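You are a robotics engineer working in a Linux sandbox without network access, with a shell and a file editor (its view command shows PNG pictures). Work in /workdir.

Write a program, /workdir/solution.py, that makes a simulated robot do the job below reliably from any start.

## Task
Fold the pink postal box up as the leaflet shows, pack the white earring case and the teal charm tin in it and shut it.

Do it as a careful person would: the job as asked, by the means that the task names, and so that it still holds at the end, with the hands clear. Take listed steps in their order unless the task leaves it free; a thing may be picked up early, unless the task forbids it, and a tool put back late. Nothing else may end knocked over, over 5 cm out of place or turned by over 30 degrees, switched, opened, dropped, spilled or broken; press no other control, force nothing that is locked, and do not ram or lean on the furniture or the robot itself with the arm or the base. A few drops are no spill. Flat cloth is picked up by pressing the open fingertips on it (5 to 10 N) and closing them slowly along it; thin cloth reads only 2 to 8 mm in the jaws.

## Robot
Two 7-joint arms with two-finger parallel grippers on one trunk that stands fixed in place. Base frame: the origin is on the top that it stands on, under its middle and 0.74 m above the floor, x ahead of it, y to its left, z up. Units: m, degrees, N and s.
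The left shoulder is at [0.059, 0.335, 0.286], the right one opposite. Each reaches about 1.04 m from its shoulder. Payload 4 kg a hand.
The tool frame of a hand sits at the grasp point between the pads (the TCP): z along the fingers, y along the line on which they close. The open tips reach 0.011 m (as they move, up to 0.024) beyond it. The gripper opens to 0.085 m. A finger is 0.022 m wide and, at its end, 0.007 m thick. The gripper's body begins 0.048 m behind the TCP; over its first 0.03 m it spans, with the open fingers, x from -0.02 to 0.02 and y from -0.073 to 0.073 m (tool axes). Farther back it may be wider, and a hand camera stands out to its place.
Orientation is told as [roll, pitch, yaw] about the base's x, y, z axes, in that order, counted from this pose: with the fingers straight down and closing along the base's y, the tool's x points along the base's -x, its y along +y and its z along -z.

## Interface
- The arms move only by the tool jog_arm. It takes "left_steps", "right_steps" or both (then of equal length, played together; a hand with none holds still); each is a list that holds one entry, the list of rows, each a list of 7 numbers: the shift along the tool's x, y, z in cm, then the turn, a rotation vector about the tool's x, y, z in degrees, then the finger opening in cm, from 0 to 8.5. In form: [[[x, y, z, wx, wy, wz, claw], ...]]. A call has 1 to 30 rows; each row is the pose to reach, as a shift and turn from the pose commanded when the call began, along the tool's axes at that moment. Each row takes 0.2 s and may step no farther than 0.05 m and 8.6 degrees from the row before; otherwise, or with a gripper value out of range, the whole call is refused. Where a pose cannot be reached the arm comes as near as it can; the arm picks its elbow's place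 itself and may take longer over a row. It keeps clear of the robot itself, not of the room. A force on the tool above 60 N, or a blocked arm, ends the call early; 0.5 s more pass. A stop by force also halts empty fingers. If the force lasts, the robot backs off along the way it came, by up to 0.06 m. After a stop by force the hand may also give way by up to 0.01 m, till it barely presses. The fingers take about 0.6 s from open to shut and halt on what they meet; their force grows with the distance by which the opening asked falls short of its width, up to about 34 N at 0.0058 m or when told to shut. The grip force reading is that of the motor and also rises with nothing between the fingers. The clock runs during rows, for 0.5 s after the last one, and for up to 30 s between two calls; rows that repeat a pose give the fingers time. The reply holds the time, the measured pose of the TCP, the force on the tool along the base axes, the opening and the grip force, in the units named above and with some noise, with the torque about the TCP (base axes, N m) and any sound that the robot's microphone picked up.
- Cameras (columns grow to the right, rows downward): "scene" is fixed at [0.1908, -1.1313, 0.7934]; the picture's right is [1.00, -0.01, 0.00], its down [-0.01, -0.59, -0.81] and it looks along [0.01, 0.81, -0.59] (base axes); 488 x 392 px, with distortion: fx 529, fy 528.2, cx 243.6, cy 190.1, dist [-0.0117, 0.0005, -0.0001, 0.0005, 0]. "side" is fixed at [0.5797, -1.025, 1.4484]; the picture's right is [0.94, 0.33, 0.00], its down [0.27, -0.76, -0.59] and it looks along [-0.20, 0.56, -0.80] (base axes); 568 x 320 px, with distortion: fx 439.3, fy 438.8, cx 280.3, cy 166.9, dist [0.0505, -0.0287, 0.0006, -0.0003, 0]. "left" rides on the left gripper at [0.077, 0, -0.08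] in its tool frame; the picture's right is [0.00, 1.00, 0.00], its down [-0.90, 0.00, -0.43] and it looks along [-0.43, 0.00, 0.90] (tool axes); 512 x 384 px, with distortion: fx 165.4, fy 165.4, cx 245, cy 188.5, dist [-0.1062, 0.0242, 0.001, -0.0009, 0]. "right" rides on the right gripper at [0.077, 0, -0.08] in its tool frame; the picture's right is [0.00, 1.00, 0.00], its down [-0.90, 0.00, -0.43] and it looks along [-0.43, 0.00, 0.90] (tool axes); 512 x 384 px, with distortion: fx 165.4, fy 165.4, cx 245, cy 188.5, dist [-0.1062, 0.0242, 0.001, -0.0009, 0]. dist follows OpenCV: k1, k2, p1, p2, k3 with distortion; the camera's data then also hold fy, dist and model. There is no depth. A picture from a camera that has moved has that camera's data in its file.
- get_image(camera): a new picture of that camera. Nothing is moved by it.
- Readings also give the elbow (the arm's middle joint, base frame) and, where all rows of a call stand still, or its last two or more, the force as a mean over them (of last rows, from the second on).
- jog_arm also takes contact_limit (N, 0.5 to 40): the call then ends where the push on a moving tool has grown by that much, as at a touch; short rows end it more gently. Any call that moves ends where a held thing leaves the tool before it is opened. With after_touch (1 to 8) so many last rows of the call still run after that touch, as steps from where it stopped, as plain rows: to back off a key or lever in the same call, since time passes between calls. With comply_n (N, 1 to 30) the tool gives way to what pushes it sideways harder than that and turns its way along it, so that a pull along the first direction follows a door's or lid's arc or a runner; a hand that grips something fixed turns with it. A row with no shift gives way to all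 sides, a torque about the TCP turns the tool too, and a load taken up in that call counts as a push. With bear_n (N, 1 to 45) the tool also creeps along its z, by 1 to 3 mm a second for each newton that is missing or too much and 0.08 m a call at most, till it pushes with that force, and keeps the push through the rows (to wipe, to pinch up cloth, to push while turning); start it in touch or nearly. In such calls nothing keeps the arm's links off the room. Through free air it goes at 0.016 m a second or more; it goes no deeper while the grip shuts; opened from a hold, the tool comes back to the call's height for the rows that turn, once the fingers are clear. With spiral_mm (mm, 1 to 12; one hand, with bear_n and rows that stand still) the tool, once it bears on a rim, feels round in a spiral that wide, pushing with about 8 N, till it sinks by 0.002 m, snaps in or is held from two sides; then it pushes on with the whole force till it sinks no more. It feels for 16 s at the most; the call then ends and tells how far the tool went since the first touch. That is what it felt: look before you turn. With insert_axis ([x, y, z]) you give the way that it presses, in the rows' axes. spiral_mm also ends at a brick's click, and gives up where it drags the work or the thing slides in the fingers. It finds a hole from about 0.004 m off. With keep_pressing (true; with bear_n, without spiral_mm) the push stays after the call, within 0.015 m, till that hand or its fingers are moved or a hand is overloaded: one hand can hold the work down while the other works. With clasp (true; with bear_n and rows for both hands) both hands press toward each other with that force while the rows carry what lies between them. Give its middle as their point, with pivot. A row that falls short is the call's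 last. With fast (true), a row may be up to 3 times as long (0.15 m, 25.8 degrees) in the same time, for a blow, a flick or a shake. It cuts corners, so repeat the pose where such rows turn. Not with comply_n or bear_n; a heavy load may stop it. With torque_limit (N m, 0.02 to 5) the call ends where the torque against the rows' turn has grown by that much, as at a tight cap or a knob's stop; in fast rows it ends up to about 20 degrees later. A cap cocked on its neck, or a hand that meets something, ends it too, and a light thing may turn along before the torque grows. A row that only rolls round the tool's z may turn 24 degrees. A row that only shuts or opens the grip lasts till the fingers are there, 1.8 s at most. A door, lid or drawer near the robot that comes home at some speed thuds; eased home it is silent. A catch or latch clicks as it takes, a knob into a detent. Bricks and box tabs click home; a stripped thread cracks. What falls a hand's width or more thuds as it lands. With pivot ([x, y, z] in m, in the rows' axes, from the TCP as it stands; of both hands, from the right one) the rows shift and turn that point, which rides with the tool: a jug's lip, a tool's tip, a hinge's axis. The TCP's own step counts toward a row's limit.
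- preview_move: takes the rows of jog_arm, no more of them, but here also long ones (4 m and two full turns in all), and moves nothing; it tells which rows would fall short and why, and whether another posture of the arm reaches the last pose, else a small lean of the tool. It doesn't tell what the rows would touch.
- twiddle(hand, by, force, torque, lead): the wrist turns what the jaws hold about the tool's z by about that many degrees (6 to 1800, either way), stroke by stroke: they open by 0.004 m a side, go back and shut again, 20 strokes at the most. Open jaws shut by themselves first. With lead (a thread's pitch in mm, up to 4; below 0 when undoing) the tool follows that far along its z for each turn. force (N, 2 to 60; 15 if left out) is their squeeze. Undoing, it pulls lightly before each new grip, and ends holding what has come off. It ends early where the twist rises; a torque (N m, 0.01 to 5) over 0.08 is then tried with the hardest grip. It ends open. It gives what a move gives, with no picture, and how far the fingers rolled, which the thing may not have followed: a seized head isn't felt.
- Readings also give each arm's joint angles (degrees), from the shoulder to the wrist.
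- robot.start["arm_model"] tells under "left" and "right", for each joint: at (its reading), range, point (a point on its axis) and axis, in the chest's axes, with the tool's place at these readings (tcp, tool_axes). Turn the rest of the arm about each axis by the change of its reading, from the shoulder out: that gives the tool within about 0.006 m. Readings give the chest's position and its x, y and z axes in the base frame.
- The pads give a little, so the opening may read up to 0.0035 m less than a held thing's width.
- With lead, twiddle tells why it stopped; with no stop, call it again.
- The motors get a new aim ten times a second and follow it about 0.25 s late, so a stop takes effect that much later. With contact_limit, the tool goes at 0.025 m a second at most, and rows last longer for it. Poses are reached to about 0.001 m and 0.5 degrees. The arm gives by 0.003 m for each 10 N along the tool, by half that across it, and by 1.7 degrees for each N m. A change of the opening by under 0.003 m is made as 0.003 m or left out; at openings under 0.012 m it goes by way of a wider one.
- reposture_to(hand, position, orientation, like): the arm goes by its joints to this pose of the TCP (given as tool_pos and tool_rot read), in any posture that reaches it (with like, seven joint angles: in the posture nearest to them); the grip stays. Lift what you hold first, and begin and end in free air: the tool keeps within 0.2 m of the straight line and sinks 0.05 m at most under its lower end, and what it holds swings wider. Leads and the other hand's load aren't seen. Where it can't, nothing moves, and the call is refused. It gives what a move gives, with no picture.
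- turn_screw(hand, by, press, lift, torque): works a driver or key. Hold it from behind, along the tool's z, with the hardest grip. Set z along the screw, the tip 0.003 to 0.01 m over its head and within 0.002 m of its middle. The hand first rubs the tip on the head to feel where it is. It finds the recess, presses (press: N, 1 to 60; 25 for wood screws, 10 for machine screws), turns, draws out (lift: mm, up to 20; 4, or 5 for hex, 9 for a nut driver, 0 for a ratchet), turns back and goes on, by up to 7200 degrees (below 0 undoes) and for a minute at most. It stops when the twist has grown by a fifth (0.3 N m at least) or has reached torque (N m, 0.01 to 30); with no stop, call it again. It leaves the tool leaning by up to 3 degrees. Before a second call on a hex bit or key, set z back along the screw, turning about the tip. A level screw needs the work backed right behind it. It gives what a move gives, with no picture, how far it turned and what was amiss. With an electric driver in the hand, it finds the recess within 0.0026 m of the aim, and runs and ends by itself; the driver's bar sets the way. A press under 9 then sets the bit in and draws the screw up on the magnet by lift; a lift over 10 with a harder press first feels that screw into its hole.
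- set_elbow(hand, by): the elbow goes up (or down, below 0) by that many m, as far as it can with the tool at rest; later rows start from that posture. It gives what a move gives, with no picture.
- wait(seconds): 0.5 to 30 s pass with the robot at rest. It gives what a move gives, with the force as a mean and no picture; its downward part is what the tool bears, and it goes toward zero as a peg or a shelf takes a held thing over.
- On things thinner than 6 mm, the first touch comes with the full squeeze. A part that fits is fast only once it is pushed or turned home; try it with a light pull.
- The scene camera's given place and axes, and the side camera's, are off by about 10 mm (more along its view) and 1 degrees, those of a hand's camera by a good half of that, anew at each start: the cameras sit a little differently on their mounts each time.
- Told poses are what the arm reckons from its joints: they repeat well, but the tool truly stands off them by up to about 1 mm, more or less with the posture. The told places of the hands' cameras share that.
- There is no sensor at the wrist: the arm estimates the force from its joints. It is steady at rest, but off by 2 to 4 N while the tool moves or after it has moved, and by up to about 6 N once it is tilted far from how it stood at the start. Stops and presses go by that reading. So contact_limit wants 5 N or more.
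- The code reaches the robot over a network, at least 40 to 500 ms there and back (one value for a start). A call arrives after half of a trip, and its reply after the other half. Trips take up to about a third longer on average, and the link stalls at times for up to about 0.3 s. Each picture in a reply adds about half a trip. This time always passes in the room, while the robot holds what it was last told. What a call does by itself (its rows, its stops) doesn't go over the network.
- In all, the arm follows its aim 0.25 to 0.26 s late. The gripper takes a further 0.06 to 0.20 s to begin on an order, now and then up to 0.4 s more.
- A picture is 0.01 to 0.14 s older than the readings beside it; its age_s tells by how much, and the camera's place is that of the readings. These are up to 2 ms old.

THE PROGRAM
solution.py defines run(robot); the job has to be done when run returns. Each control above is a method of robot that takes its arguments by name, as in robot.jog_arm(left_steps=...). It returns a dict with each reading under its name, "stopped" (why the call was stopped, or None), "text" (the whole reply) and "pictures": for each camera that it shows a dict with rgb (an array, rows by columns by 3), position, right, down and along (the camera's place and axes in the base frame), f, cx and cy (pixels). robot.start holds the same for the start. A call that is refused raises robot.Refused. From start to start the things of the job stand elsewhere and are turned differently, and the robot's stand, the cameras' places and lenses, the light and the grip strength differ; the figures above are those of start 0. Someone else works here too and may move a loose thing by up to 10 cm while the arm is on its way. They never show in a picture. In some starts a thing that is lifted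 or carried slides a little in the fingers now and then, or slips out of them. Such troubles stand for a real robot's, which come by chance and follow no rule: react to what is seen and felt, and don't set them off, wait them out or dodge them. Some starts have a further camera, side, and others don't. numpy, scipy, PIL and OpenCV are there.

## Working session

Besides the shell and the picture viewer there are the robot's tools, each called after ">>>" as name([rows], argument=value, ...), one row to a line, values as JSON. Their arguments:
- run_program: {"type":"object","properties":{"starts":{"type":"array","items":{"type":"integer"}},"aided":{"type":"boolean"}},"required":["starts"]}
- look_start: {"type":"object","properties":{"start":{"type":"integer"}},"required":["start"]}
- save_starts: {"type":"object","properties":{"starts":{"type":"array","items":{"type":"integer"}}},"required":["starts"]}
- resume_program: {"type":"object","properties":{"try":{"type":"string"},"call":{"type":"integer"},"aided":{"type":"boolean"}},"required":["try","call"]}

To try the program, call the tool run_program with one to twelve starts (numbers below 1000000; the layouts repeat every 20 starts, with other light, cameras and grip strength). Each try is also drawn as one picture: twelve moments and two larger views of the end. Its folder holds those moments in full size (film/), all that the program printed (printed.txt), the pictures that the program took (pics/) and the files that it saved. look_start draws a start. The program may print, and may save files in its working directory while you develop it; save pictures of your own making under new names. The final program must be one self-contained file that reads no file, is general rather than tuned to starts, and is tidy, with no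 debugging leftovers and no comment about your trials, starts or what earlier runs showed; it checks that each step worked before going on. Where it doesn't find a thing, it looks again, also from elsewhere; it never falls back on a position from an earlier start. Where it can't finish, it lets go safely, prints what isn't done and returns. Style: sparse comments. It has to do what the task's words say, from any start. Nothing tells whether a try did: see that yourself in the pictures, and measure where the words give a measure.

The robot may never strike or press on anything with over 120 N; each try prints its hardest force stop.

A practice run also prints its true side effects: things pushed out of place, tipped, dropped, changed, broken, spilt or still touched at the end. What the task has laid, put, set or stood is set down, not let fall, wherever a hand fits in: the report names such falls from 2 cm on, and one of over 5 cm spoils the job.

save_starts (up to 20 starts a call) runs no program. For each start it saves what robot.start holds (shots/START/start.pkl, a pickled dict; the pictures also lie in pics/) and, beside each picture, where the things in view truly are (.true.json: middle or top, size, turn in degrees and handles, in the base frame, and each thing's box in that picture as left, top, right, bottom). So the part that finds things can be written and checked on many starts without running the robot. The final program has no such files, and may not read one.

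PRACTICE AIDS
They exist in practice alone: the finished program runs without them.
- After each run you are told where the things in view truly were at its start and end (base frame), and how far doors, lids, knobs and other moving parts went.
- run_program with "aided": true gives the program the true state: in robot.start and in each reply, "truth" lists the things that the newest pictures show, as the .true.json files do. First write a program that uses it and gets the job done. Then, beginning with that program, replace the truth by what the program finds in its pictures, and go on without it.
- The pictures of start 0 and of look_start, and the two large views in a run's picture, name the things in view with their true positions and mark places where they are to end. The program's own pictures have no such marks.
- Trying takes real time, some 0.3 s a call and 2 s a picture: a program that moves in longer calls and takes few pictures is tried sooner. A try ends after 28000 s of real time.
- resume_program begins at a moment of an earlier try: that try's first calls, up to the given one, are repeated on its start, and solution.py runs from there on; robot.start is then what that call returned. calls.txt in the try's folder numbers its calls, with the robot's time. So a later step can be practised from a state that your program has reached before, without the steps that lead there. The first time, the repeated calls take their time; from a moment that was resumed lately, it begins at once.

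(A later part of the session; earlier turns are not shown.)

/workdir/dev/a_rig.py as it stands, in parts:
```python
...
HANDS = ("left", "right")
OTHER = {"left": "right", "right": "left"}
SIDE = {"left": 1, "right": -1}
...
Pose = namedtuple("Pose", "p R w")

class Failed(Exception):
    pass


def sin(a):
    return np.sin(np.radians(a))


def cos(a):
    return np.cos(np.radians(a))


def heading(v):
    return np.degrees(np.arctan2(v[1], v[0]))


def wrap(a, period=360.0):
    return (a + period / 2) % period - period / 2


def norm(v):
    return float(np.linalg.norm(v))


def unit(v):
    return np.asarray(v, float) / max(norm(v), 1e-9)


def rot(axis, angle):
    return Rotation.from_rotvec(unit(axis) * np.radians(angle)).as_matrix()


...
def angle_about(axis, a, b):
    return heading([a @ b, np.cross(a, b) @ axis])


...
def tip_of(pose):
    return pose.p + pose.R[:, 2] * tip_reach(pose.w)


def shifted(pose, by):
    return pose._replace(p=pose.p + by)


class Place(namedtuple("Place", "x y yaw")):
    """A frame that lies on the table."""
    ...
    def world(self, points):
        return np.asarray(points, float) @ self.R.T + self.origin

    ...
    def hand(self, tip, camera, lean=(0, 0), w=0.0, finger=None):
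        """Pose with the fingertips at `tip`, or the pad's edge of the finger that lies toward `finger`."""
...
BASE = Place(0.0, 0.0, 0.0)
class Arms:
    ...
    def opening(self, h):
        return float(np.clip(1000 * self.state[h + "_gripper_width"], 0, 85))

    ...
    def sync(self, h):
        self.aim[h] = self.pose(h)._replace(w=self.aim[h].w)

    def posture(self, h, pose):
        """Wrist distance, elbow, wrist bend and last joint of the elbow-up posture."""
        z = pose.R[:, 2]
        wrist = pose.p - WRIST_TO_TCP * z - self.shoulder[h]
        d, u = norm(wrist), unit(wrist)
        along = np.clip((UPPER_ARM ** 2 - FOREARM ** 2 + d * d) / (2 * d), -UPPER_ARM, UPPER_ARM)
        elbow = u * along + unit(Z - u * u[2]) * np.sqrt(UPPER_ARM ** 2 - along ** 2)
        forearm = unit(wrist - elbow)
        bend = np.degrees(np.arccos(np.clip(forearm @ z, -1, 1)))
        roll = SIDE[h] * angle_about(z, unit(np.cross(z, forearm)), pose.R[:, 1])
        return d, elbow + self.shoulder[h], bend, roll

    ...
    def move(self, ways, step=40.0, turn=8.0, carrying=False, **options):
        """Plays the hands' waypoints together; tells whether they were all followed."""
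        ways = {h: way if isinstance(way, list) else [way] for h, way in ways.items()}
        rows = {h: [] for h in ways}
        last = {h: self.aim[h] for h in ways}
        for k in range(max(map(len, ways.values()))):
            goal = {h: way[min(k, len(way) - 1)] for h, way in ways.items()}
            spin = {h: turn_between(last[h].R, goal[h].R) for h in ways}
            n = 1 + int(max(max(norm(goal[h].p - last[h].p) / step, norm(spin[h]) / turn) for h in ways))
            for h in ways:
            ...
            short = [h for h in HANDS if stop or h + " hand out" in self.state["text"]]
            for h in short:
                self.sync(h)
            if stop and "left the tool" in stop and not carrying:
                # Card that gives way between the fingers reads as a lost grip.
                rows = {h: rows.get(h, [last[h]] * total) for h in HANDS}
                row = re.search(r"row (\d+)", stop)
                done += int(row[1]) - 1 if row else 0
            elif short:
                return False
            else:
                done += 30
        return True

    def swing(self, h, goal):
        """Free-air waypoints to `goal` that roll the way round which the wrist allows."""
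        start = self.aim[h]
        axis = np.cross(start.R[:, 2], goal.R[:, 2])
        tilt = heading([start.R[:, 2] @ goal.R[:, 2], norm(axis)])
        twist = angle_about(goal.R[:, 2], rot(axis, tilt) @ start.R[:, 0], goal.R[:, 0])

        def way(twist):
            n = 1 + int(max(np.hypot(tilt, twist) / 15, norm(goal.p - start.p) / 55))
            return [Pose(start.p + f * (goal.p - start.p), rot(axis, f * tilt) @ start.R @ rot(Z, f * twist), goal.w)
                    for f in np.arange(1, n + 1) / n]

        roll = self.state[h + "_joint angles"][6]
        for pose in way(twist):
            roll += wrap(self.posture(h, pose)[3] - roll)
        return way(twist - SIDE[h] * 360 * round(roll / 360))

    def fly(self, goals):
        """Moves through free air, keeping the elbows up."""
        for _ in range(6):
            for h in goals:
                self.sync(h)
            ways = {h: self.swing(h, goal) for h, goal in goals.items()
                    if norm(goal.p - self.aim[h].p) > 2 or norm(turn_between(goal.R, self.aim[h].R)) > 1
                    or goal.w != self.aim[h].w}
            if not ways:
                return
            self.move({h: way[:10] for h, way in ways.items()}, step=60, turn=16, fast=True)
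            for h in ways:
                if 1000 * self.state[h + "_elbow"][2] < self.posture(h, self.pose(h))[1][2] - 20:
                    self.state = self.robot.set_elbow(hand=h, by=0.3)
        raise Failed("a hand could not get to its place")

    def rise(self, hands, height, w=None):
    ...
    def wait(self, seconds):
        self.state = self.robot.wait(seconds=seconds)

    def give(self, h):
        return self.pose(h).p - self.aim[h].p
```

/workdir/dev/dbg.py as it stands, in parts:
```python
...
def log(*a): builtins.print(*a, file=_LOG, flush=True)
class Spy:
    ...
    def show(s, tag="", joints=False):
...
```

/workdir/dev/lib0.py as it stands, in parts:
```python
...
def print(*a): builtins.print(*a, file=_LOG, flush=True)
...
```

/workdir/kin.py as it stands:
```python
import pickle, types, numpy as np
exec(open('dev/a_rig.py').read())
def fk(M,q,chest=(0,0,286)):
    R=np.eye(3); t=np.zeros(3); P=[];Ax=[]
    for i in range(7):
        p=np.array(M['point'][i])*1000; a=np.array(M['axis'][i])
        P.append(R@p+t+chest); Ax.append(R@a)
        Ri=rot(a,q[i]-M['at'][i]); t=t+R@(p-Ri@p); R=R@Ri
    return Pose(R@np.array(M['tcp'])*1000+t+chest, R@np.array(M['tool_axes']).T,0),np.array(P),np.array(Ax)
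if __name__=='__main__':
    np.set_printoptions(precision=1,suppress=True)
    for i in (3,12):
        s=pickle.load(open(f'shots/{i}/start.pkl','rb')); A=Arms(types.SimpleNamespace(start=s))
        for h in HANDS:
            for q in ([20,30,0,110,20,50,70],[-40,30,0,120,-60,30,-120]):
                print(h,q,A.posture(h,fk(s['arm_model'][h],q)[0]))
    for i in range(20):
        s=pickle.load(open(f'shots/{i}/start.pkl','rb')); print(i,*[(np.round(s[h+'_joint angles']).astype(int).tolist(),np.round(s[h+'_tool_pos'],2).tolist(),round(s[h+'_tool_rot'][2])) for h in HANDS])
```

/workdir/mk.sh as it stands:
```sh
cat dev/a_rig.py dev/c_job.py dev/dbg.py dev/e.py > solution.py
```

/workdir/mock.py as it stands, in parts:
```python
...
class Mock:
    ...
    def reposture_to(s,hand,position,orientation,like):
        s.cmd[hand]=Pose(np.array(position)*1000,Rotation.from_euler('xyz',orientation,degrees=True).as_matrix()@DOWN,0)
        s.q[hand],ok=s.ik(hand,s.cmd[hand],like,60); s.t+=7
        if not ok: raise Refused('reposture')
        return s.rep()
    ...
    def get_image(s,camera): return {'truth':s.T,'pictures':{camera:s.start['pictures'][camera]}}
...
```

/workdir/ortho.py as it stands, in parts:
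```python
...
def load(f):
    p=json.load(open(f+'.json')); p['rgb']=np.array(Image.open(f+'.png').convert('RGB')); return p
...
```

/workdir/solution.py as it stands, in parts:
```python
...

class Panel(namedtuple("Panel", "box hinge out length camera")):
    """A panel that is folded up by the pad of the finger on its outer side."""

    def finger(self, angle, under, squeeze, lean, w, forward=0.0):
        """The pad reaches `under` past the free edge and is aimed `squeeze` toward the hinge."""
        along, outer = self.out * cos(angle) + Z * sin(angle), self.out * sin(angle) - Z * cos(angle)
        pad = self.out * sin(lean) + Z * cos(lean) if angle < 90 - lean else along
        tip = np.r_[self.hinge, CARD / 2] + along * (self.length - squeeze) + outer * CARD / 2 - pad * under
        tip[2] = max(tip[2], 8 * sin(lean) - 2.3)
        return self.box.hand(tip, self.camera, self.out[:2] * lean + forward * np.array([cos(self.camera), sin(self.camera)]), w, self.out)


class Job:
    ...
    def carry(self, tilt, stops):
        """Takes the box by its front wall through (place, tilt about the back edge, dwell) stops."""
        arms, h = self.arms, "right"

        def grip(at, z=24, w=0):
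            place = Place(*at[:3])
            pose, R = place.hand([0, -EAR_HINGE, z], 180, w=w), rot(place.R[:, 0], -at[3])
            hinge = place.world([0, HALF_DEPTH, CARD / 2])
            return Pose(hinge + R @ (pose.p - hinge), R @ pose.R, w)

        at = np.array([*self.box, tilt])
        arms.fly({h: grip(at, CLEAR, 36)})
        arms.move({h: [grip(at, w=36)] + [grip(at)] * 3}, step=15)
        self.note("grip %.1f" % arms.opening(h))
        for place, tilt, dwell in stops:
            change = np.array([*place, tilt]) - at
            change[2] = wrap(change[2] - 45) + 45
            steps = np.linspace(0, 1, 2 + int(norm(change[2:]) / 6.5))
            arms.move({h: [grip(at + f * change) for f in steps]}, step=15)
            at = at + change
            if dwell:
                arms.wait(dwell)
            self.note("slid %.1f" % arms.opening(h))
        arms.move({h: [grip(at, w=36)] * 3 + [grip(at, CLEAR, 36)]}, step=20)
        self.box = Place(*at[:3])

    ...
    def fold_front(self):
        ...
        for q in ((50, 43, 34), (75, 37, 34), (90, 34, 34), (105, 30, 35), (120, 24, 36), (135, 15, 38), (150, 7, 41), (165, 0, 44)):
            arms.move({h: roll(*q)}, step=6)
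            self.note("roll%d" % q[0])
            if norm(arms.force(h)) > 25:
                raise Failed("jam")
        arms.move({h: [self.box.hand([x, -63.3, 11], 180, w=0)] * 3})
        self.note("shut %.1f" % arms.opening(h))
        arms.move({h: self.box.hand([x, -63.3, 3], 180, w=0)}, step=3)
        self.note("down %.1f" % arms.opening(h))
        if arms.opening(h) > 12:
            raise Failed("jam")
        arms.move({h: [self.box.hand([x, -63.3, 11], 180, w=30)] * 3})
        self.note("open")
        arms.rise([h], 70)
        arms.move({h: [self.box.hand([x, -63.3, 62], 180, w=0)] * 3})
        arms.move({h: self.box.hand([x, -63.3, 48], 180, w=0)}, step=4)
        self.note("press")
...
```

```bash
cd /workdir && cp dev/c_job.py dev/c_job_old.py && cat > dev/b_eyes.py <<'E'


CARD = 3.0
HALF_WIDTH, HALF_DEPTH, WALL, EAR_HINGE = 81.5, 66.5, 51.1, 63.3
LID_HINGE, FLAP_HINGE, WING_HINGE, FLAP = 117.6, 240.6, 76.5, 41.5
INNER_HINGE, FRONT_END = 124.4, 172.0
TRAY_FLOOR = 8.0
SPOT = ("x", "y", "yaw")

Part = namedtuple("Part", "parent out outline")
Thing = namedtuple("Thing", "name colour outline height period")


def mirrored(half):
    return half + [(-x, y) for x, y in reversed(half)]


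def blank_parts():
    """Each outline is the cut edge, from one end of the part's hinge to the other."""
    parts = {
        "floor": (None, Y, mirrored([(HALF_WIDTH, HALF_DEPTH), (HALF_WIDTH, -HALF_DEPTH)])),
        "front": ("floor", -Y, mirrored([(81, -HALF_DEPTH), (81, -LID_HINGE)])),
        "top": ("front", -Y, mirrored([(79, -LID_HINGE), (79, -INNER_HINGE)])),
        "inner": ("top", -Y, mirrored([(79, -INNER_HINGE), (79, -FRONT_END), (63, -FRONT_END), (61, -176.4),
                                       (31, -176.4), (29, -FRONT_END), (0, -FRONT_END)])),
        "back": ("floor", Y, mirrored([(81, HALF_DEPTH), (81, LID_HINGE)])),
        "lid": ("back", Y, mirrored([(WING_HINGE, LID_HINGE), (WING_HINGE, FLAP_HINGE)])),
        "flap": ("lid", Y, mirrored([(73, FLAP_HINGE), (62, FLAP_HINGE + FLAP), (0, FLAP_HINGE + FLAP)])),
    }
    side = [(HALF_WIDTH, EAR_HINGE), (132.6, EAR_HINGE), (132.6, -EAR_HINGE), (HALF_WIDTH, -EAR_HINGE)]
    ear = [(84, EAR_HINGE), (84, 121.5), (122.5, 121.5), (131.3, 101), (131.3, EAR_HINGE)]
    wing = [(WING_HINGE, 124), (90, 128), (105, 147), (118, 175), (118, 218), (WING_HINGE, 233)]
    for k in (1, -1):
        parts["side", k] = ("floor", k * X, np.multiply(side, (k, 1)))
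        parts["wing", k] = ("lid", k * X, np.multiply(wing, (k, 1)))
        for end in (1, -1):
            parts["ear", k, end] = (("side", k), end * Y, np.multiply(ear, (k, end)))
    return {name: Part(parent, out, at_height(outline, CARD / 2)) for name, (parent, out, outline) in parts.items()}


def at_height(points, z):
    return np.c_[points, np.full(len(points), z)]


def along_edges(corners, spacing):
    """Points along a closed outline, and its direction at each."""
    points, directions = [], []
    for a, b in zip(corners, np.roll(corners, -1, 0)):
        n = round(norm(b - a) / spacing)
        points += [a + (b - a) * (i + 0.5) / n for i in range(n)]
        directions += [unit(b - a)] * n
    return np.array(points), np.array(directions)


PARTS = blank_parts()
TRAY = Thing("tray", "dark", np.array(mirrored([(55, 100), (55, -100)])), 12.0, 180)
CASE = Thing("earring case", "white", np.array(mirrored([(26, 26), (26, -26)])), 18.0, 90)
TIN = Thing("charm tin", "teal", np.array([(27 * cos(a), 27 * sin(a)) for a in range(0, 360, 15)]), 17.0, 1)


class Eyes:
    def __init__(self, arms):
        self.arms = arms
        self.views = []
        self.box = None
E
cat > dev/c_job.py <<'E'


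CLEAR, HIGH = 75.0, 185.0
TRAY_ASIDE = Place(290, 240, 90)
TURNING = Place(250, -100, 90)
FRONT_OUT = Place(275, 0, 90)
LID_OUT = Place(195, 0, -90)
TIPPING = Place(200, -40, -135)
CLOSING = Place(240, -70, -120)


class Panel(namedtuple("Panel", "box hinge out length camera")):
    """A panel that is folded up by the pad of the finger on its outer side."""

    def finger(self, angle, under, squeeze, lean, w, forward=0.0):
        """The pad reaches `under` past the free edge and is aimed `squeeze` toward the hinge."""
        along, outer = self.out * cos(angle) + Z * sin(angle), self.out * sin(angle) - Z * cos(angle)
        pad = self.out * sin(lean) + Z * cos(lean) if angle < 90 - lean else along
        tip = np.r_[self.hinge, CARD / 2] + along * (self.length - squeeze) + outer * CARD / 2 - pad * under
        tip[2] = max(tip[2], 14 * sin(lean) - 2.9)
        leans = self.out[:2] * lean + forward * np.array([cos(self.camera), sin(self.camera)])
        return self.box.hand(tip, self.camera, leans, w, self.out)


class Job:
    def __init__(self, robot):
        self.arms = Arms(robot)
        self.eyes = Eyes(self.arms)

    @property
    def box(self):
        return Place(*(self.eyes.box[key] for key in SPOT))

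    def outward(self, h):
        return SIDE[h] * int(np.sign(self.box.R[1, 0]))

    def overhead(self, x, y, camera=0, height=HIGH):
        self.arms.rise(HANDS, height - 15)
        self.arms.fly({h: BASE.hand([x, y + 105 * SIDE[h], height], camera, (8, 0)) for h in HANDS})
        return self.eyes.take()

    def survey(self):
        views = [view for camera in (0, -85, 85) for view in self.overhead(275, -camera / 4, camera)]
        self.eyes.survey(views)

    def look(self, *changed):
        x, y, _ = self.box.world([0, 60, 0])
        self.eyes.follow(self.overhead(max(x + 30, 270), np.clip(y, -70, 70)), changed)

    def approach(self, goals, height=CLEAR):
        """Brings hands over their goals, and a hand without one out of the way."""
        aside = {h: BASE.hand([375, 270 * SIDE[h] - 40, HIGH], 0) for h in HANDS if h not in goals}
        self.arms.fly({**aside, **{h: shifted(pose, Z * (height - tip_of(pose)[2])) for h, pose in goals.items()}})

    def step(self, name, action, done, tries=3):
        for _ in range(tries):
            try:
                action()
            except Stopped as stop:
                print(f"{name}: {stop}")
                self.let_go()
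            if done():
                return
        raise Failed(name)

    def let_go(self):
        self.arms.rise(HANDS, HIGH)

    def slide_tray(self, start, goal):
        arms, h = self.arms, "left"
        change = np.subtract(goal, start)
        change[2] = wrap(change[2])
        early = goal != TRAY_ASIDE
        places = [Place(*(start + change * [f, f, np.clip(1.4 * f - 0.4 * (not early), 0, 1)]))
                  for f in np.linspace(0, 1, 15)]

        def grip(place, y, z=TRAY_FLOOR + 0.7, w=0):
            return place.hand([-52.5, y, z], -90, w=w)

        y = max((0, -35, 35, -70, 70), key=lambda y: min(256, *(arms.posture(h, grip(p, y))[0] for p in places)))
        self.approach({h: grip(start, y, w=20)})
        arms.move({h: [grip(start, y, 18, 20), grip(start, y, w=20)] + [grip(start, y)] * 3}, step=20)
        self.note("tray %.1f" % arms.opening(h))
        arms.move({h: [grip(place, y) for place in places]}, step=15, turn=6, carrying=True)
        self.note("tray %.1f" % arms.opening(h))
        arms.move({h: [grip(goal, y, w=20)] * 3 + [grip(goal, y, CLEAR, 20)]})

    def drag(self, points, goal, top):
        """Slides the box under fingertips that press on it."""
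        arms, box = self.arms, self.box
        change = np.subtract(goal, box)
        change[2] = wrap(change[2])

        def press(h, f, z):
            place = Place(*(box + 1.12 * f * change))
            return BASE.hand(place.world([*points[h][:2], top + z]), (f - 0.5) * change[2], (10, 0))

        self.approach({h: press(h, 0, 0) for h in points}, top + 50)
        arms.fly({h: press(h, 0, 10) for h in points})
        arms.move({h: press(h, 0, -2) for h in points}, step=4)
        arms.move({h: [press(h, f, -2) for f in np.linspace(0, 1, 10)] for h in points}, step=12)
        self.note("dragged")
        arms.rise(points, top + 50)

    def bring_blank(self):
        box = self.box
        turn = wrap(FRONT_OUT.yaw - box.yaw)
        if abs(turn) < 4:
            self.drag({"left": (0, 0)}, FRONT_OUT._replace(yaw=box.yaw), CARD)
        elif box.x < TURNING.x - 15 or box.y < TURNING.y - 15:
            self.drag({"left": (0, 0)}, Place(TURNING.x + 10, max(box.y, TURNING.y + 10), box.yaw), CARD)
        else:
            across = box.R.T @ rot(Z, -turn / 2) @ Y
            self.drag({h: 95 * SIDE[h] * across for h in HANDS}, FRONT_OUT, CARD)

    def holder(self, h, x, y, camera, lean=12):
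        k = self.outward(h)
        return self.box.hand([k * x, y, CARD + 1], camera, (k * lean, 0))

    def begin(self, worker, start, hold, press, height=CLEAR):
        """Brings the worker to `start` while the other hand presses the card down with `press` newtons."""
        arms, goals = self.arms, {OTHER[worker]: hold, worker: start}
        self.approach(goals, height)
        arms.fly({h: shifted(pose, Z * 8) for h, pose in goals.items()})
        arms.move({OTHER[worker]: shifted(hold, -Z * press / 3), worker: start}, step=4)

    def fold_up(self, h, part, panel, hold, top, squeeze=9, dwell=5):
        """Lifts the edge by friction till it stays off the table, then bends it over from underneath."""
        arms, at = self.arms, panel.finger
        low = max(15, self.eyes.box[part] - 15)
        if low > 15:
            self.begin(h, at(low, 12, -4, 15, 40, 3), hold, 25, panel.length + 25)
        else:
            self.begin(h, at(0, 2, -8, 6, 60), hold, 25)
            lift = [at(a, 1 if a else 2, squeeze * (1 - a / 200), 6, 60) for a in (*range(0, 71, 10), 60, 50)]
            arms.move({h: lift}, step=panel.length / 9)
            self.note("lift")
            arms.move({h: [at(40, 3, -7, 10, 60), at(20, 6, -7, 15, 45, 3), at(low, 12, -4, 15, 40, 3)]})
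            self.note("under")
        arms.move({h: [at(a, 12, 2.5 * (a < 60), 14 + a / 16, 30, 7) for a in np.linspace(low + 10, top, 13)]})
        arms.wait(dwell)
        self.note("held")
        arms.move({h: [at(a, 6, 0, 20, 40, 7) for a in np.linspace(top - 15, top - 70, 5)]})
        if top < 130:
            arms.move({h: at(top - 70, 6, -12, 20, 40, 7)})
        arms.rise(HANDS, panel.length + 25)

    def fold_side(self, h):
        k = self.outward(h)
        panel = Panel(self.box, (k * HALF_WIDTH, -25), k * X, WALL, -90)
        self.fold_up(h, ("side", k), panel, self.holder(OTHER[h], 25, 30, -90), 145)

    def fold_front(self):
        panel = Panel(self.box, (-10, -HALF_DEPTH), -Y, FRONT_END - HALF_DEPTH, 180)
        self.fold_up("right", "front", panel, self.holder("left", 25, 42, 180, 14), 97, 6, 3)

    def fold_wing(self, h):
        k = self.outward(h)
        panel = Panel(self.box, (k * WING_HINGE, 188), k * X, FLAP, 90)
        self.fold_up(h, ("wing", k), panel, self.holder(OTHER[h], 40, 143, 90, 16), 147)

    def fold_flap(self):
        # Creased only lightly: its spring against the front wall keeps the lid shut.
        panel = Panel(self.box, (10, FLAP_HINGE), Y, FLAP, 0)
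        self.fold_up("right", "flap", panel, self.holder("left", 30, 143, 180, 20), 120, dwell=1)

    def fold_ear(self, h, end):
        arms, k = self.arms, self.outward(h)
        up, inward = np.array([k * cos(86), 0, sin(86)]), np.array([-k * sin(86), 0, cos(86)])
        corner = np.array([k * HALF_WIDTH, end * EAR_HINGE, CARD / 2])

        def at(angle, gap=0.0, radius=36.0, height=14.0):
            along, outer = end * Y * cos(angle) + inward * sin(angle), end * Y * sin(angle) - inward * cos(angle)
            gap += CARD / 2 + 11 * abs(sin(angle)) + 13 * abs(cos(angle))
            return self.box.hand(corner + up * height + along * radius + outer * gap, 90 * end, (k * 4, end * 4))

        self.begin(h, at(0, 14), self.holder(OTHER[h], 25, 45 if end < 0 else -25, 90 * end), 18)
        arms.move({h: [at(a) for a in range(3, 154, 15)]})
        arms.wait(4)
        self.note("held")
        way = [at(a) for a in range(135, 44, -15)]
        if end < 0:
            # The side is still loose and has sagged: stand it up again.
            way += [at(0, 15)] + [at(0, gap, -20, 30) for gap in (15, -5, -5, 8)]
        arms.move({h: way}, step=25)
        arms.rise(HANDS, CLEAR)

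    def roll_front(self):
        """Rolls the inner wall over the ears, squeezes it upright and presses its tabs into the slots."""
        arms, box, h, x = self.arms, self.box, "right", -10

        def roll(angle, lean, wall=88):
            top = np.array([x, -HALF_DEPTH - WALL * cos(wall), CARD / 2 + WALL * sin(wall)])
            gap = np.interp(angle, (-30, 30, 90), (14, 6, 2))
            tip = top + rot(X, -0.45 * angle) @ [0, 0, 6.8] + rot(X, -angle) @ [0, -gap, 32]
            w = (tip[1] + 70) / cos(lean)
            return box.hand(tip, 180, (0, -lean), w if w > 18 else 0, Y)

        first = roll(-62, 42, 28)
        self.begin(h, shifted(first, -30 * box.R[:, 1]), self.holder("left", 25, 42, 180, 14), 25, 115)
        arms.move({h: [first, roll(-40, 42, 48), roll(-15, 42, 68), roll(5, 42, 82), roll(25, 42)]}, step=10)
        self.note("25")
        arms.move({h: [roll(*at) for at in ((45, 42), (60, 40), (75, 37), (90, 34))]}, step=6)
        self.note("90")
        arms.move({h: [roll(*at) for at in ((105, 30), (120, 24), (135, 17), (150, 9))]}, step=6)
        self.note("150")
        arms.move({h: [box.hand([x, y, z], 180, w=34, finger=Y) for y, z in ((-37, 10), (-36, 4.5))]}, step=4)
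        self.note("low")
        for y, w in ((-54, 26), (-56, 20), (-58, 12), (-60, 0), (-63, 0)):
            arms.move({h: [box.hand([x, y, 5], 180, w=w)] * 2})
            self.note("w %.1f" % arms.opening(h))
        latched = 8 < arms.opening(h) < 11.5
        arms.move({h: [box.hand([x, -EAR_HINGE, z], 180, w=30 if latched else 70) for z in (7, 7, 7, 70)]}, step=20)
        if latched:
            arms.move({h: [box.hand([0, -EAR_HINGE, 62], 180)] * 3})
            arms.move({h: box.hand([0, -EAR_HINGE, 49], 180)}, step=4)
            self.note("press")
        arms.rise(HANDS, CLEAR)

    def carry(self, *stops):
        """Takes the box by its front wall through (place, tilt about the back edge, dwell) stops."""
        arms, h = self.arms, "right"

        def grip(at, z=24, w=0):
            place = Place(*at[:3])
            pose, R = place.hand([0, -EAR_HINGE, z], 180, w=w), rot(place.R[:, 0], -at[3])
            hinge = place.world([0, HALF_DEPTH, CARD / 2])
            return Pose(hinge + R @ (pose.p - hinge), R @ pose.R, w)

        at = np.array([*self.box, self.eyes.box["tilt"]])
        above = grip(at, CLEAR, 36)
        self.approach({h: above}, tip_of(above)[2] + self.eyes.box["back"] / 2)
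        arms.move({h: [above, grip(at, w=36)] + [grip(at)] * 3}, step=15)
        self.note("grip %.1f" % arms.opening(h))
        for place, tilt, dwell in stops:
            change = np.array([*place, tilt]) - at
            change[2] = wrap(change[2] - 45) + 45
            steps = np.linspace(0, 1, 2 + int(norm(change[2:]) / 6.5))
            arms.move({h: [grip(at + f * change) for f in steps]}, step=15, carrying=True)
            at = at + change
            self.eyes.box.update(zip((*SPOT, "tilt"), at))
            if dwell:
                arms.wait(dwell)
        self.note("slid %.1f" % arms.opening(h))
        arms.move({h: [grip(at, w=36)] * 3 + [grip(at, CLEAR, 36)]}, step=20)

    def pack(self, thing, item, base, x):
        arms, h, width = self.arms, "left", np.ptp(thing.outline[:, 0])

        def grip(place, tip, camera, lean, w=width - 8):
            return place.hand(tip, camera, (lean * cos(camera), lean * sin(camera)), width)._replace(w=w)

        camera, lean = wrap(item.yaw, thing.period) - item.yaw, 16
        self.approach({h: grip(item, [0, 0, 95], camera, lean, 76)})
        low = [0, 0, base + 7]
        arms.move({h: [grip(item, low, camera, lean, 76)] + [grip(item, low, camera, lean)] * 3}, step=20)
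        self.note("grip %.1f" % arms.opening(h))
        arms.rise([h], 90)
        arms.fly({h: grip(self.box, [x, 2, 90], 0, lean)})
        arms.move({h: [grip(self.box, [x, 2, z], 0, lean) for z in (20, 14, 9.5)]}, step=20)
        self.note("down %.1f" % arms.opening(h))
        arms.move({h: [grip(self.box, [x, 2, 10], 0, lean, width + 8)] * 2})
        arms.rise([h], 95)

    def shut(self):
        """One hand pushes the lid over; the other holds the rim, then stops the box, then tucks the flap in."""
        arms, box, h, helper = self.arms, self.box, "right", "left"

        def push(wall, lid, radius, gap=0.0):
            angle, lean = wall + lid, 44 - lid / 3.5
            gap += CARD / 2 + 11 * abs(sin(angle + lean))
            hinge = np.array([20, HALF_DEPTH + WALL * cos(wall), CARD / 2 + WALL * sin(wall)])
            return box.hand(hinge + rot(X, angle) @ [0, radius, -gap], 90, (lid / 6, lean))

        def rim(x, y, z, lean=27):
            return box.hand([x, y, z], 90, (lean / 4 - 13, -lean))

        self.approach({h: push(36, 0, 190, 40), helper: rim(-10, -66, 55)}, HIGH - 10)
        arms.fly({h: push(36, 0, 190, 40), helper: rim(-10, -66, 85)})
        arms.fly({h: push(36, 0, 45, 30), helper: rim(-10, -66, 63)})
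        arms.move({helper: rim(-10, -66, 48)}, step=4)
        self.note("start")
        arms.move({h: [push(wall, 15, 30 + wall / 4) for wall in (30, 40, 50, 60, 75, 90)]
                   + [push(90, 35, 56), push(90, 48, 60)]}, step=10)
        self.note("48")
        arms.move({helper: [rim(-10, -66, 60), rim(15, -85, 56), rim(15, -82, 42), rim(15, -78, 42)]}, step=10)
        self.note("stop")
        arms.move({h: push(90, 63, 64)}, step=6)
        self.note("63")
        arms.move({helper: [rim(-10, -100, 50), rim(-40, -105, 55, 8), rim(-40, -100, 76, 8)]}, step=20)
        arms.move({helper: [rim(-40, y, z, 8) for y, z in ((-88, 72), (-78, 61), (-66, 56), (-66, 50))]}, step=5)
        self.note("tuck")
        arms.move({h: [push(90, lid, 43 + lid / 3) for lid in (70, 77, 82)]}, step=4)
        self.note("82")
        arms.move({helper: [rim(-40, -68, 59, 8), rim(-40, -105, 76, 8)]}, step=10)
        arms.move({h: push(90, 90, 74, -5)}, step=3)
        arms.wait(5)
        self.note("press")
        arms.rise(HANDS, CLEAR)

    def is_at(self, place, *changed):
        self.look(*changed)
        return norm(self.box.origin - place.origin) < 12 and abs(wrap(self.box.yaw - place.yaw)) < 4

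    def is_folded(self, part, least):
        self.look(part)
        return self.eyes.box[part] > least

    def fold_part(self, name, part, least, action, *args):
        self.step(name, lambda: action(*args), lambda: self.is_folded(part, least))

    def stage1(self):
        self.arms.unwind({h: BASE.hand([400, 190 * SIDE[h], 250], 0) for h in HANDS})
        self.survey()
        home = self.eyes.find(TRAY)
        facing = heading(self.arms.shoulder["left"] - home.origin)
        self.home = home = home._replace(yaw=facing + wrap(home.yaw - facing, 180))
        self.slide_tray(home, TRAY_ASIDE)
        self.look()
        self.step("bring the blank", self.bring_blank, lambda: self.is_at(FRONT_OUT), 8)
        self.survey()

    def stage2(self):
        for h in HANDS:
            self.fold_part("fold a side", ("side", self.outward(h)), 77, self.fold_side, h)
        for h in HANDS:
            self.fold_part("fold a front ear", ("ear", self.outward(h), -1), 70, self.fold_ear, h, -1)

    def stage3(self):
        self.fold_part("fold the front wall", "front", 28, self.fold_front)
        self.roll_front()
        self.eyes.box.update(front=90, top=82, inner=98)
        self.look()

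    def stage4(self):
        self.step("turn", lambda: self.carry((Place(260, 20, 180), 0, 0), (LID_OUT, 0, 0)), lambda: self.is_at(LID_OUT))
        for h in HANDS:
            self.fold_part("fold a back ear", ("ear", self.outward(h), 1), 70, self.fold_ear, h, 1)
        self.carry((TIPPING, 0, 0), (TIPPING, 90, 5), (TIPPING, 0, 0), (LID_OUT, 0, 0), (LID_OUT, 45, 0))
        self.eyes.box["back"] = 42
        self.look("tilt")

    def stage5(self):
        for h in HANDS:
            self.fold_part("fold a wing", ("wing", self.outward(h)), 78, self.fold_wing, h)
        self.fold_part("fold the flap", "flap", 50, self.fold_flap)

    def stage6(self):
        self.step("set down", lambda: self.carry((self.box, 0, 0), (CLOSING, 0, 0)), lambda: self.is_at(CLOSING, "back"))
        for thing, x in ((CASE, 33), (TIN, -33)):
            self.overhead(300, 120)
            self.pack(thing, self.eyes.find(thing), TRAY_FLOOR, x)
            self.look()

    def stage7(self):
        self.shut()
        self.look("lid")

    def stage8(self):
        self.overhead(300, 120)
        tray = self.eyes.find(TRAY)
        tray = tray._replace(yaw=90 + wrap(tray.yaw - 90, 180))
        self.drag({"left": (0, 0)}, Place(200, -170, self.box.yaw), 52)
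        self.look()
        self.slide_tray(tray, self.home)
        self.overhead(300, 60)
E
python3 - <<'E'
s=open('dev/a_rig.py').read()
s=s.replace('''class Failed(Exception):
    pass
''','''class Failed(Exception):
    """A step could not be done."""


class Stopped(Exception):
    """A move did not go as planned; its step may be tried again."""
''')
s=s.replace('''"""Plays the hands' waypoints together; tells whether they were all followed."""''','''"""Plays the hands' waypoints together."""''')
s=s.replace('''            elif short:
                return False
            else:
                done += 30
        return True
''','''            elif stop:
                raise Stopped(stop)
            else:
                done += 30
''')
s=s.replace('''raise Failed("a hand could not get to its place")''','''raise Stopped("a hand could not get to its place")

    def unwind(self, goals):
        """Goes to the goals and into the plain elbow-up posture."""
        self.fly(goals)
        for h in goals:
            joints = self.state[h + "_joint angles"]
            if joints[1] < 0 or joints[3] < 0 or joints[5] < 0 or max(abs(joints[2]), abs(joints[4])) > 90:
                self.state = self.robot.reposture_to(hand=h, position=list(self.state[h + "_tool_pos"]),
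                                                     orientation=list(self.state[h + "_tool_rot"]),
                                                     like=[0, 30, 0, 110, 0, 40, 0])
                self.sync(h)''')
s=s.replace('''
    def give(self, h):
        return self.pose(h).p - self.aim[h].p
''','')
open('dev/a_rig.py','w').write(s)
E
cat >> dev/dbg.py <<'E'

import pickle
NAMES = {"front": "front wall", "top": "wall top", "inner": "inner wall", "back": "back wall", "lid": "lid", "flap": "lid flap"}
for k, n in ((1, "right"), (-1, "left")):
    NAMES.update({("side", k): n + " side", ("wing", k): n + " lid wing", ("ear", k, 1): n + " back ear", ("ear", k, -1): n + " front ear"})
def true_state(T):
    b = T["pink postal box"]; st = {k: T.get(n, {}).get("now", 0.0) for k, n in NAMES.items()}
    tilt = b.get("tilt") or 0; tilt = tilt if tilt > 5 else 0
    if tilt: tilt = st["back"]
    c = 1000 * np.array(b["centre"]); yaw = b["yaw"]
    if not tilt and "back wall" in T and "front wall" in T:
        P = [(PARTS[k].outline[[0, -1]].mean(0), 1000 * np.array(T[NAMES[k]]["pivot"])) for k in PARTS if k != "floor" and k[0] not in ("ear", "wing") and NAMES[k] in T and T[NAMES[k]]["t"] == b["t"] and (PARTS[k].parent == "floor" or abs(st[PARTS[k].parent]) + abs(st.get(PARTS[PARTS[k].parent].parent, 0)) < 3)] + [(np.zeros(3), c)]
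        a, w = (np.array([p[i][0] + 1j * p[i][1] for p in P]) for i in (0, 1)); r = ((w - w.mean()) * (a - a.mean()).conj()).sum(); r /= abs(r)
        o = w.mean() - r * a.mean(); c = np.array([o.real, o.imag, 0]); yaw = np.degrees(np.angle(r))
    c = c - rot(Z, yaw) @ Y * 66.5 * (1 - cos(tilt))
    return dict(st, x=c[0], y=c[1], yaw=yaw, tilt=tilt)
THING = {"tray": "order board", "earring case": "white earring case", "charm tin": "teal charm tin"}
class TrueEyes:
    def __init__(s, S, arms): s.S = S; s.arms = arms; s.mock = type(S.r).__name__ == "Mock"; s.box = true_state(S.truth)
    def take(s):
        if s.mock: return []
        s.arms.wait(0.5)
        V = [(h, s.S.get_image(camera=h)["pictures"][h]) for h in HANDS]
        pickle.dump(dict(pics=V, poses={h: tuple(s.arms.pose(h)) for h in HANDS}, truth=s.S.truth), open("look%03d.pkl" % s.S.n, "wb"))
        return V
    def survey(s, views): s.follow(views, ())
    def follow(s, views, changed):
        if s.mock:
            for c in changed: s.box[c] = {"tilt": 42, "back": 40}.get(c, 85)
        else: s.box = true_state(s.S.truth); s.S.show("LOOK")
    def find(s, thing): p = s.S.place(None, THING[thing.name]); log(thing.name, np.array(p)); return p
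E
cat > dev/e.py <<'E'

def run(robot):
    S = Spy(robot); J = Job(S); A = J.arms; J.note = S.show
    J.eyes = TrueEyes(S, A)
    if J.eyes.mock:
        drag = J.drag
        def d(p, g, t): drag(p, g, t); J.eyes.box.update(zip(SPOT, g))
        J.drag = d
    try:
        for k in range(1, 9): log("   # STAGE", k, S.n); getattr(J, "stage%d" % k)()
    except (Failed, Stopped) as e: log("   # FAILED", e)
E
echo 'cat dev/a_rig.py dev/b_eyes.py dev/c_job.py dev/dbg.py dev/e.py > solution.py' > mk.sh; sed -n 60,200p mock.py; python3 - <<'E'
import pickle,numpy as np
for i in range(20):
    s=pickle.load(open(f'/workdir/shots/{i}/start.pkl','rb'))
    print(i,*[(np.round(np.array(s[h+'_tool_pos'])*1000).astype(int).tolist(),np.round(s[h+'_joint angles']).astype(int).tolist()) for h in('left','right')])
E
```

```text
    def jog_arm(s,fast=False,**kw):
        text=''; W={}; rows={h:kw[h+'_steps'][0] for h in HANDS if h+'_steps' in kw}; c0=dict(s.cmd); bad=set()
        for h,r in rows.items():
            r=np.array([[0]*7]+r); lim=3 if fast else 1
            if len(r)>31 or np.linalg.norm(np.diff(r[:,:3],axis=0),axis=1).max()>5*lim or r[:,6].max()>8.5 or r[:,6].min()<0: raise Refused('rows')
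        for k in range(len(r)-1):
            for h in rows:
                x=np.array(rows[h][k]); g=Pose(c0[h].p+c0[h].R@x[:3]*10,c0[h].R@rot(x[3:6],norm(x[3:6])),0)
                q,ok=s.ik(h,g)
                if abs(q-s.q[h]).max()>45: text+='%s jump %s; '%(h,np.round(q-s.q[h]))
                s.q[h]=q; s.cmd[h]=g; s.w[h]=x[6]*10
                if not ok and h not in bad: bad.add(h); text+=h+' hand out of reach row %d %s; '%(k,np.round(q))
            s.check(W); s.t+=.2
        for h in bad: s.cmd[h]=fk(s.M[h],s.q[h])[0]
        s.t+=.7
        return s.rep(text+' '.join('%s=%.0f'%x for x in W.items() if x[1]<15))
    def set_elbow(s,hand,by):
        h=hand
        for _ in range(60):
            p,P,J=s.jac(h,s.q[h]); n=np.linalg.svd(J)[2][-1]; best=None
            for sg in (3,-3):
                q,ok=s.ik(h,s.cmd[h],s.q[h]+sg*n)
                if ok and fk(s.M[h],q)[1][3][2]>P[3][2]+.1: best=q
            if best is None: break
            s.q[h]=best
        s.t+=1.5; return s.rep()
    def reposture_to(s,hand,position,orientation,like):
        s.cmd[hand]=Pose(np.array(position)*1000,Rotation.from_euler('xyz',orientation,degrees=True).as_matrix()@DOWN,0)
        s.q[hand],ok=s.ik(hand,s.cmd[hand],like,60); s.t+=7
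        if not ok: raise Refused('reposture')
        return s.rep()
    def wait(s,seconds): s.t+=seconds; return s.rep()
    def get_image(s,camera): return {'truth':s.T,'pictures':{camera:s.start['pictures'][camera]}}
CL={}
if __name__=='__main__':
    src=open('solution.py').read(); m=Mock(int(sys.argv[1])); os.chdir('/tmp'); G={}; exec(compile(src,'/workdir/solution.py','exec'),G)
    try: G['run'](m)
    finally: os.system("grep -B1 '^   #' /tmp/log.txt | grep -v '^--' | cut -c1-200 | head -%s"%(sys.argv[2] if len(sys.argv)>2 else 40)); print('t',m.t)
0 ([430, 162, 334], [-11, 20, -50, 85, 15, 82, 141]) ([455, -297, 259], [-44, 42, -87, 97, 42, 83, 132])
1 ([438, 139, 300], [-2, 21, -40, 87, 14, 77, 140]) ([480, -256, 304], [-34, 36, -77, 86, 35, 86, 137])
2 ([537, 86, 331], [14, 34, -28, 58, 15, 90, 143]) ([463, -284, 323], [-41, 34, -82, 86, 34, 88, 140])
3 ([480, 255, 244], [-13, 23, -33, 94, 13, 67, 157]) ([439, -136, 288], [1, 21, -37, 88, 13, 75, 140])
4 ([435, 149, 334], [0, 18, -36, 84, 11, 82, 144]) ([447, -309, 315], [-48, 36, -89, 91, 36, 89, 139])
5 ([458, 43, 246], [24, 29, -18, 81, 9, 71, 136]) ([471, -516, 334], [7, 23, 48, 79, -17, 85, -139])
6 ([465, 421, 322], [33, 23, 67, 88, -21, 83, -145]) ([458, -41, 264], [26, 28, -15, 79, 7, 74, 138])
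7 ([539, 62, 292], [17, 36, -24, 61, 14, 85, 142]) ([519, -483, 295], [14, 31, 55, 78, -25, 83, -140])
8 ([435, 148, 244], [-3, 23, -40, 96, 16, 67, 139]) ([489, -317, 284], [-39, 32, -66, 88, 29, 80, 151])
9 ([504, 373, 285], [33, 28, 60, 87, -24, 79, -151]) ([444, -120, 336], [7, 20, -32, 79, 11, 83, 141])
10 ([412, 203, 282], [-31, 26, -73, 98, 26, 76, 133]) ([503, -206, 297], [-17, 31, -55, 80, 25, 82, 142])
11 ([444, 120, 328], [4, 22, -37, 80, 13, 82, 140]) ([505, -328, 239], [-42, 44, -77, 91, 43, 81, 141])
12 ([393, 556, 337], [-12, 13, 28, 87, -6, 81, -139]) ([374, 31, 304], [50, 24, 1, 77, -1, 80, 132])
13 ([438, 141, 304], [-1, 20, -38, 87, 13, 77, 141]) ([473, -268, 274], [-37, 39, -81, 91, 39, 83, 134])
14 ([420, 187, 300], [-7, 15, -37, 94, 9, 75, 149]) ([510, -189, 244], [-11, 33, -47, 85, 25, 73, 141])
15 ([544, -1, 338], [31, 41, -10, 41, 6, 98, 143]) ([386, -483, 309], [16, 9, 48, 99, -7, 75, -146])
16 ([457, 47, 241], [24, 29, -18, 82, 9, 70, 137]) ([500, -430, 316], [26, 28, 63, 82, -24, 85, -144])
17 ([437, 143, 323], [-5, 21, -45, 84, 15, 81, 140]) ([462, -287, 254], [-42, 42, -85, 96, 42, 82, 131])
18 ([428, 167, 246], [-1, 20, -33, 98, 12, 66, 145]) ([429, -166, 276], [-8, 20, -45, 94, 15, 72, 141])
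19 ([442, 128, 306], [7, 20, -30, 85, 10, 78, 143]) ([426, -338, 264], [-128, -47, -77, 102, -45, 91, -124])
```

```bash
cd /workdir && sh mk.sh && time python3 mock.py 0 400 | grep -v '^#' | cut -c1-150
```

```text
   # STAGE 1 0
   #20 jog_arm 1.3s ['hands=15']
   #21 jog_arm 4.5s ['hands=15']
   # STAGE 2 38
   #64 jog_arm 2.9s ['hands=11']
   #66 jog_arm 3.7s ['hands=11']
   #73 jog_arm 2.9s ['hands=11']
   #75 jog_arm 3.7s ['hands=11']
   # STAGE 3 78
   #79 jog_arm 2.1s ['hands=7']
   #82 jog_arm 4.7s ['hands=9']
   #84 jog_arm 3.3s ['hands=7']
   #97 jog_arm 2.1s ['hands=6']
   #98 jog_arm 1.1s ['hands=7']
   #99 jog_arm 1.1s ['hands=9']
   #100 jog_arm 1.1s ['hands=11']
   #101 jog_arm 1.1s ['hands=13']
   #103 jog_arm 2.1s ['hands=11']
   #104 jog_arm 1.5s ['hands=12']
   #105 jog_arm 1.5s ['hands=13']
   #106 jog_arm 2.1s ['hands=1']
   # STAGE 4 106
   #110 jog_arm 3.7s ['mast=15']
   #111 jog_arm 1.9s ['mast=12']
   #113 jog_arm 2.1s ['hands=8']
   #117 jog_arm 2.9s ['hands=11']
   #119 jog_arm 2.1s ['hands=11']
   #126 jog_arm 2.9s ['hands=11']
   #128 jog_arm 2.1s ['hands=11']
   #133 jog_arm 2.3s ['mast=12']
   #134 jog_arm 2.3s ['mast=15']
   #138 jog_arm 2.3s ['mast=15']
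   #139 jog_arm 3.7s ['mast=15']
   #142 jog_arm 2.1s ['hands=6']
   # STAGE 5 142
   #146 jog_arm 5.1s ['hands=10']
   #152 jog_arm 1.7s ['wall=14']
   #158 jog_arm 5.1s ['hands=10']
   #169 jog_arm 5.1s ['hands=8']
   # STAGE 6 177
   #181 jog_arm 2.3s ['mast=15']
   #182 jog_arm 1.9s ['mast=15']
   #197 jog_arm 2.5s ['hands=1']
   #208 jog_arm 2.5s ['hands=2']
   # STAGE 7 208
   #209 jog_arm 1.5s ['right hand out of reach row 3 [ 17.  58.  45.  62. -43. 117.  -7.]; ']
   #212 jog_arm 1.1s ['left jump [ 10.  10.  14.   4.  48. -10. -50.]; ']
   #216 jog_arm 2.5s ['mast=15']
   #225 jog_arm 1.5s ['left hand out of reach row 1 [ 116.   13.   58.  136.  143.  -30. -175.]; ']
   #226 jog_arm 1.3s ['left hand out of reach row 2 [  92.   46.   86.  101.  134.  -88. -175.]; ']
   # STAGE 8 229
tray [333. 138. -55.]
   #233 jog_arm 2.1s ['left hand out of reach row 3 [ 100.   48.   85.  112.  129.  -81. -175.]; ']
   #235 jog_arm 0.9s ['left hand out of reach row 0 [ 102.   75.  102.  100.  107. -108. -175.]; ']
   #237 jog_arm 0.9s ['left hand out of reach row 0 [ 102.   75.  102.  100.  107. -109. -175.]; ']
   #239 jog_arm 0.9s ['left hand out of reach row 0 [ 102.   76.  103.  100.  107. -110. -175.]; ']
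   #241 jog_arm 0.9s ['left hand out of reach row 0 [ 102.   76.  103.  100.  106. -110. -175.]; ']
   #243 jog_arm 0.9s ['left hand out of reach row 0 [ 102.   76.  103.  100.  106. -110. -175.]; ']
   # FAILED a hand could not get to its place
t 479.3999999999884
real	0m5.007s
user	0m5.079s
sys	0m0.066s
```

```bash
cd /workdir && python3 - <<'E'
s=open('dev/a_rig.py').read()
s=s.replace('''"""Wrist distance, elbow, wrist bend and last joint of the elbow-up posture."""''','''"""Wrist distance, elbow, wrist bend and wrist roll of the elbow-up posture."""''')
s=s.replace("roll = SIDE[h] * angle_about(z, unit(np.cross(z, forearm)), pose.R[:, 1])","across = rot(np.cross(z, forearm), bend) @ pose.R[:, 1]\n        roll = angle_about(forearm, np.cross(u, Z), across)")
s=s.replace("return way(twist - SIDE[h] * 360 * round(roll / 360))","return way(twist - 360 * round(roll / 360))")
open('/tmp/rig_new.py','w').write(s)
import pickle,numpy as np
for src in (open('dev/a_rig.py').read(),s):
  G={};exec(src,G)
  for i in (0,5,6,12,19):
    class R: start=pickle.load(open(f'/workdir/shots/{i}/start.pkl','rb'))
    A=G['Arms'](R); print(i,[(round(A.posture(h,A.pose(h))[3]),R.start[h+'_joint angles'][6]) for h in('left','right')])
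E
```

```text
0 [(156, 140.9), (175, 131.9)]
5 [(144, 136.5), (-156, -139.4)]
6 [(-167, -144.9), (144, 137.9)]
12 [(-146, -139.1), (131, 131.8)]
19 [(152, 142.7), (-179, -124.2)]
0 [(156, 140.9), (-175, 131.9)]
5 [(144, 136.5), (156, -139.4)]
6 [(-167, -144.9), (-144, 137.9)]
12 [(-146, -139.1), (-131, 131.8)]
19 [(152, 142.7), (179, -124.2)]
```

```bash
cd /workdir && python3 - <<'E'
s=open('dev/a_rig.py').read()
s=s.replace('''"""Wrist distance, elbow, wrist bend and last joint of the elbow-up posture."""''','''"""Wrist distance, elbow, wrist bend and wrist roll of the elbow-up posture."""''')
s=s.replace("roll = SIDE[h] * angle_about(z, unit(np.cross(z, forearm)), pose.R[:, 1])","across = rot(np.cross(z, forearm), bend) @ pose.R[:, 1]\n        roll = SIDE[h] * angle_about(forearm, np.cross(u, Z), across)")
s=s.replace('''            self.move({h: way[:10] for h, way in ways.items()}, step=60, turn=16, fast=True)
''','''            longest = max(map(len, ways.values()))
            for h, way in ways.items():
                if SIDE[h] * (goals[h].p - self.aim[h].p)[1] < 0:
                    # A hand that moves inward lets the other get away first.
                    way[:0] = [self.aim[h]] * (longest - len(way))
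            self.move({h: way[:10] for h, way in ways.items()}, step=60, turn=16, fast=True)
''')
open('dev/a_rig.py','w').write(s)
import pickle,numpy as np
G={};exec(s,G); globals().update(G)
class R: start=pickle.load(open(f'/workdir/shots/0/start.pkl','rb'))
A=Arms(R)
for c in [(240,-70,-120),(260,-110,-115),(260,-110,-130),(260,-70,-105),(230,-70,-100),(230,-100,-100),(260,-40,-130),(270,-70,-140),(260,-70,-160),(270,-20,-150)]:
    B=Place(*c)
    L=[B.hand([x,y,z],90,(l/4-13,-l)) for x,y,z,l in((-10,-66,175,27),(-10,-66,55,27),(15,-80,42,27),(-25,-100,50,17),(-40,-105,55,8),(-40,-66,55,8))]
    Rr=[B.hand([20,y,z],90,(0,l)) for y,z,l in((290,110,44),(290,110,30),(160,35,44),(0,60,20))]+[B.hand([0,-63,24],180)]
    print(c,'L',[(round(A.posture('left',p)[0]),round(A.posture('left',p)[2])) for p in L],'R',[(round(A.posture('right',p)[0]),round(A.posture('right',p)[2])) for p in Rr], np.round(L[2].p-130*L[2].R[:,2]))
E
```

```text
(240, -70, -120) L [(313, 28), (261, 21), (272, 23), (254, 8), (272, 7), (303, 11)] R [(626, 99), (577, 82), (512, 73), (338, 38), (325, 20)] [111.   6. 179.]
(260, -110, -115) L [(359, 31), (315, 20), (328, 22), (304, 9), (316, 10), (344, 14)] R [(668, 108), (616, 89), (548, 80), (344, 41), (294, 17)] [125. -46. 179.]
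(260, -110, -130) L [(330, 20), (281, 16), (283, 19), (285, 2), (318, 14), (353, 18)] R [(605, 96), (556, 80), (490, 71), (317, 35), (310, 19)] [146. -13. 179.]
(260, -70, -105) L [(353, 37), (307, 24), (326, 25), (289, 13), (289, 7), (310, 9)] R [(710, 118), (658, 96), (590, 86), (381, 45), (318, 20)] [116. -30. 179.]
(230, -70, -100) L [(370, 44), (327, 28), (348, 29), (303, 17), (290, 9), (304, 9)] R [(700, 115), (647, 95), (579, 85), (366, 44), (300, 17)] [ 83. -43. 179.]
(230, -100, -100) L [(396, 45), (356, 30), (378, 31), (332, 19), (319, 12), (332, 12)] R [(694, 114), (640, 94), (571, 84), (349, 42), (274, 14)] [ 83. -73. 179.]
(260, -40, -130) L [(276, 17), (216, 24), (215, 28), (224, 10), (263, 12), (299, 15)] R [(594, 92), (549, 77), (488, 69), (352, 36), (371, 26)] [146.  57. 179.]
(270, -70, -140) L [(295, 14), (239, 20), (229, 25), (258, 8), (305, 18), (342, 21)] R [(556, 87), (512, 73), (450, 64), (324, 33), (359, 24)] [175.  46. 179.]
(260, -70, -160) L [(308, 24), (255, 21), (230, 25), (289, 17), (344, 28), (378, 30)] R [(436, 72), (397, 60), (336, 49), (278, 23), (373, 26)] [210.  71. 179.]
(270, -20, -150) L [(271, 21), (208, 26), (186, 33), (240, 14), (295, 22), (329, 25)] R [(483, 76), (447, 64), (391, 55), (332, 28), (412, 31)] [196. 110. 179.]
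```

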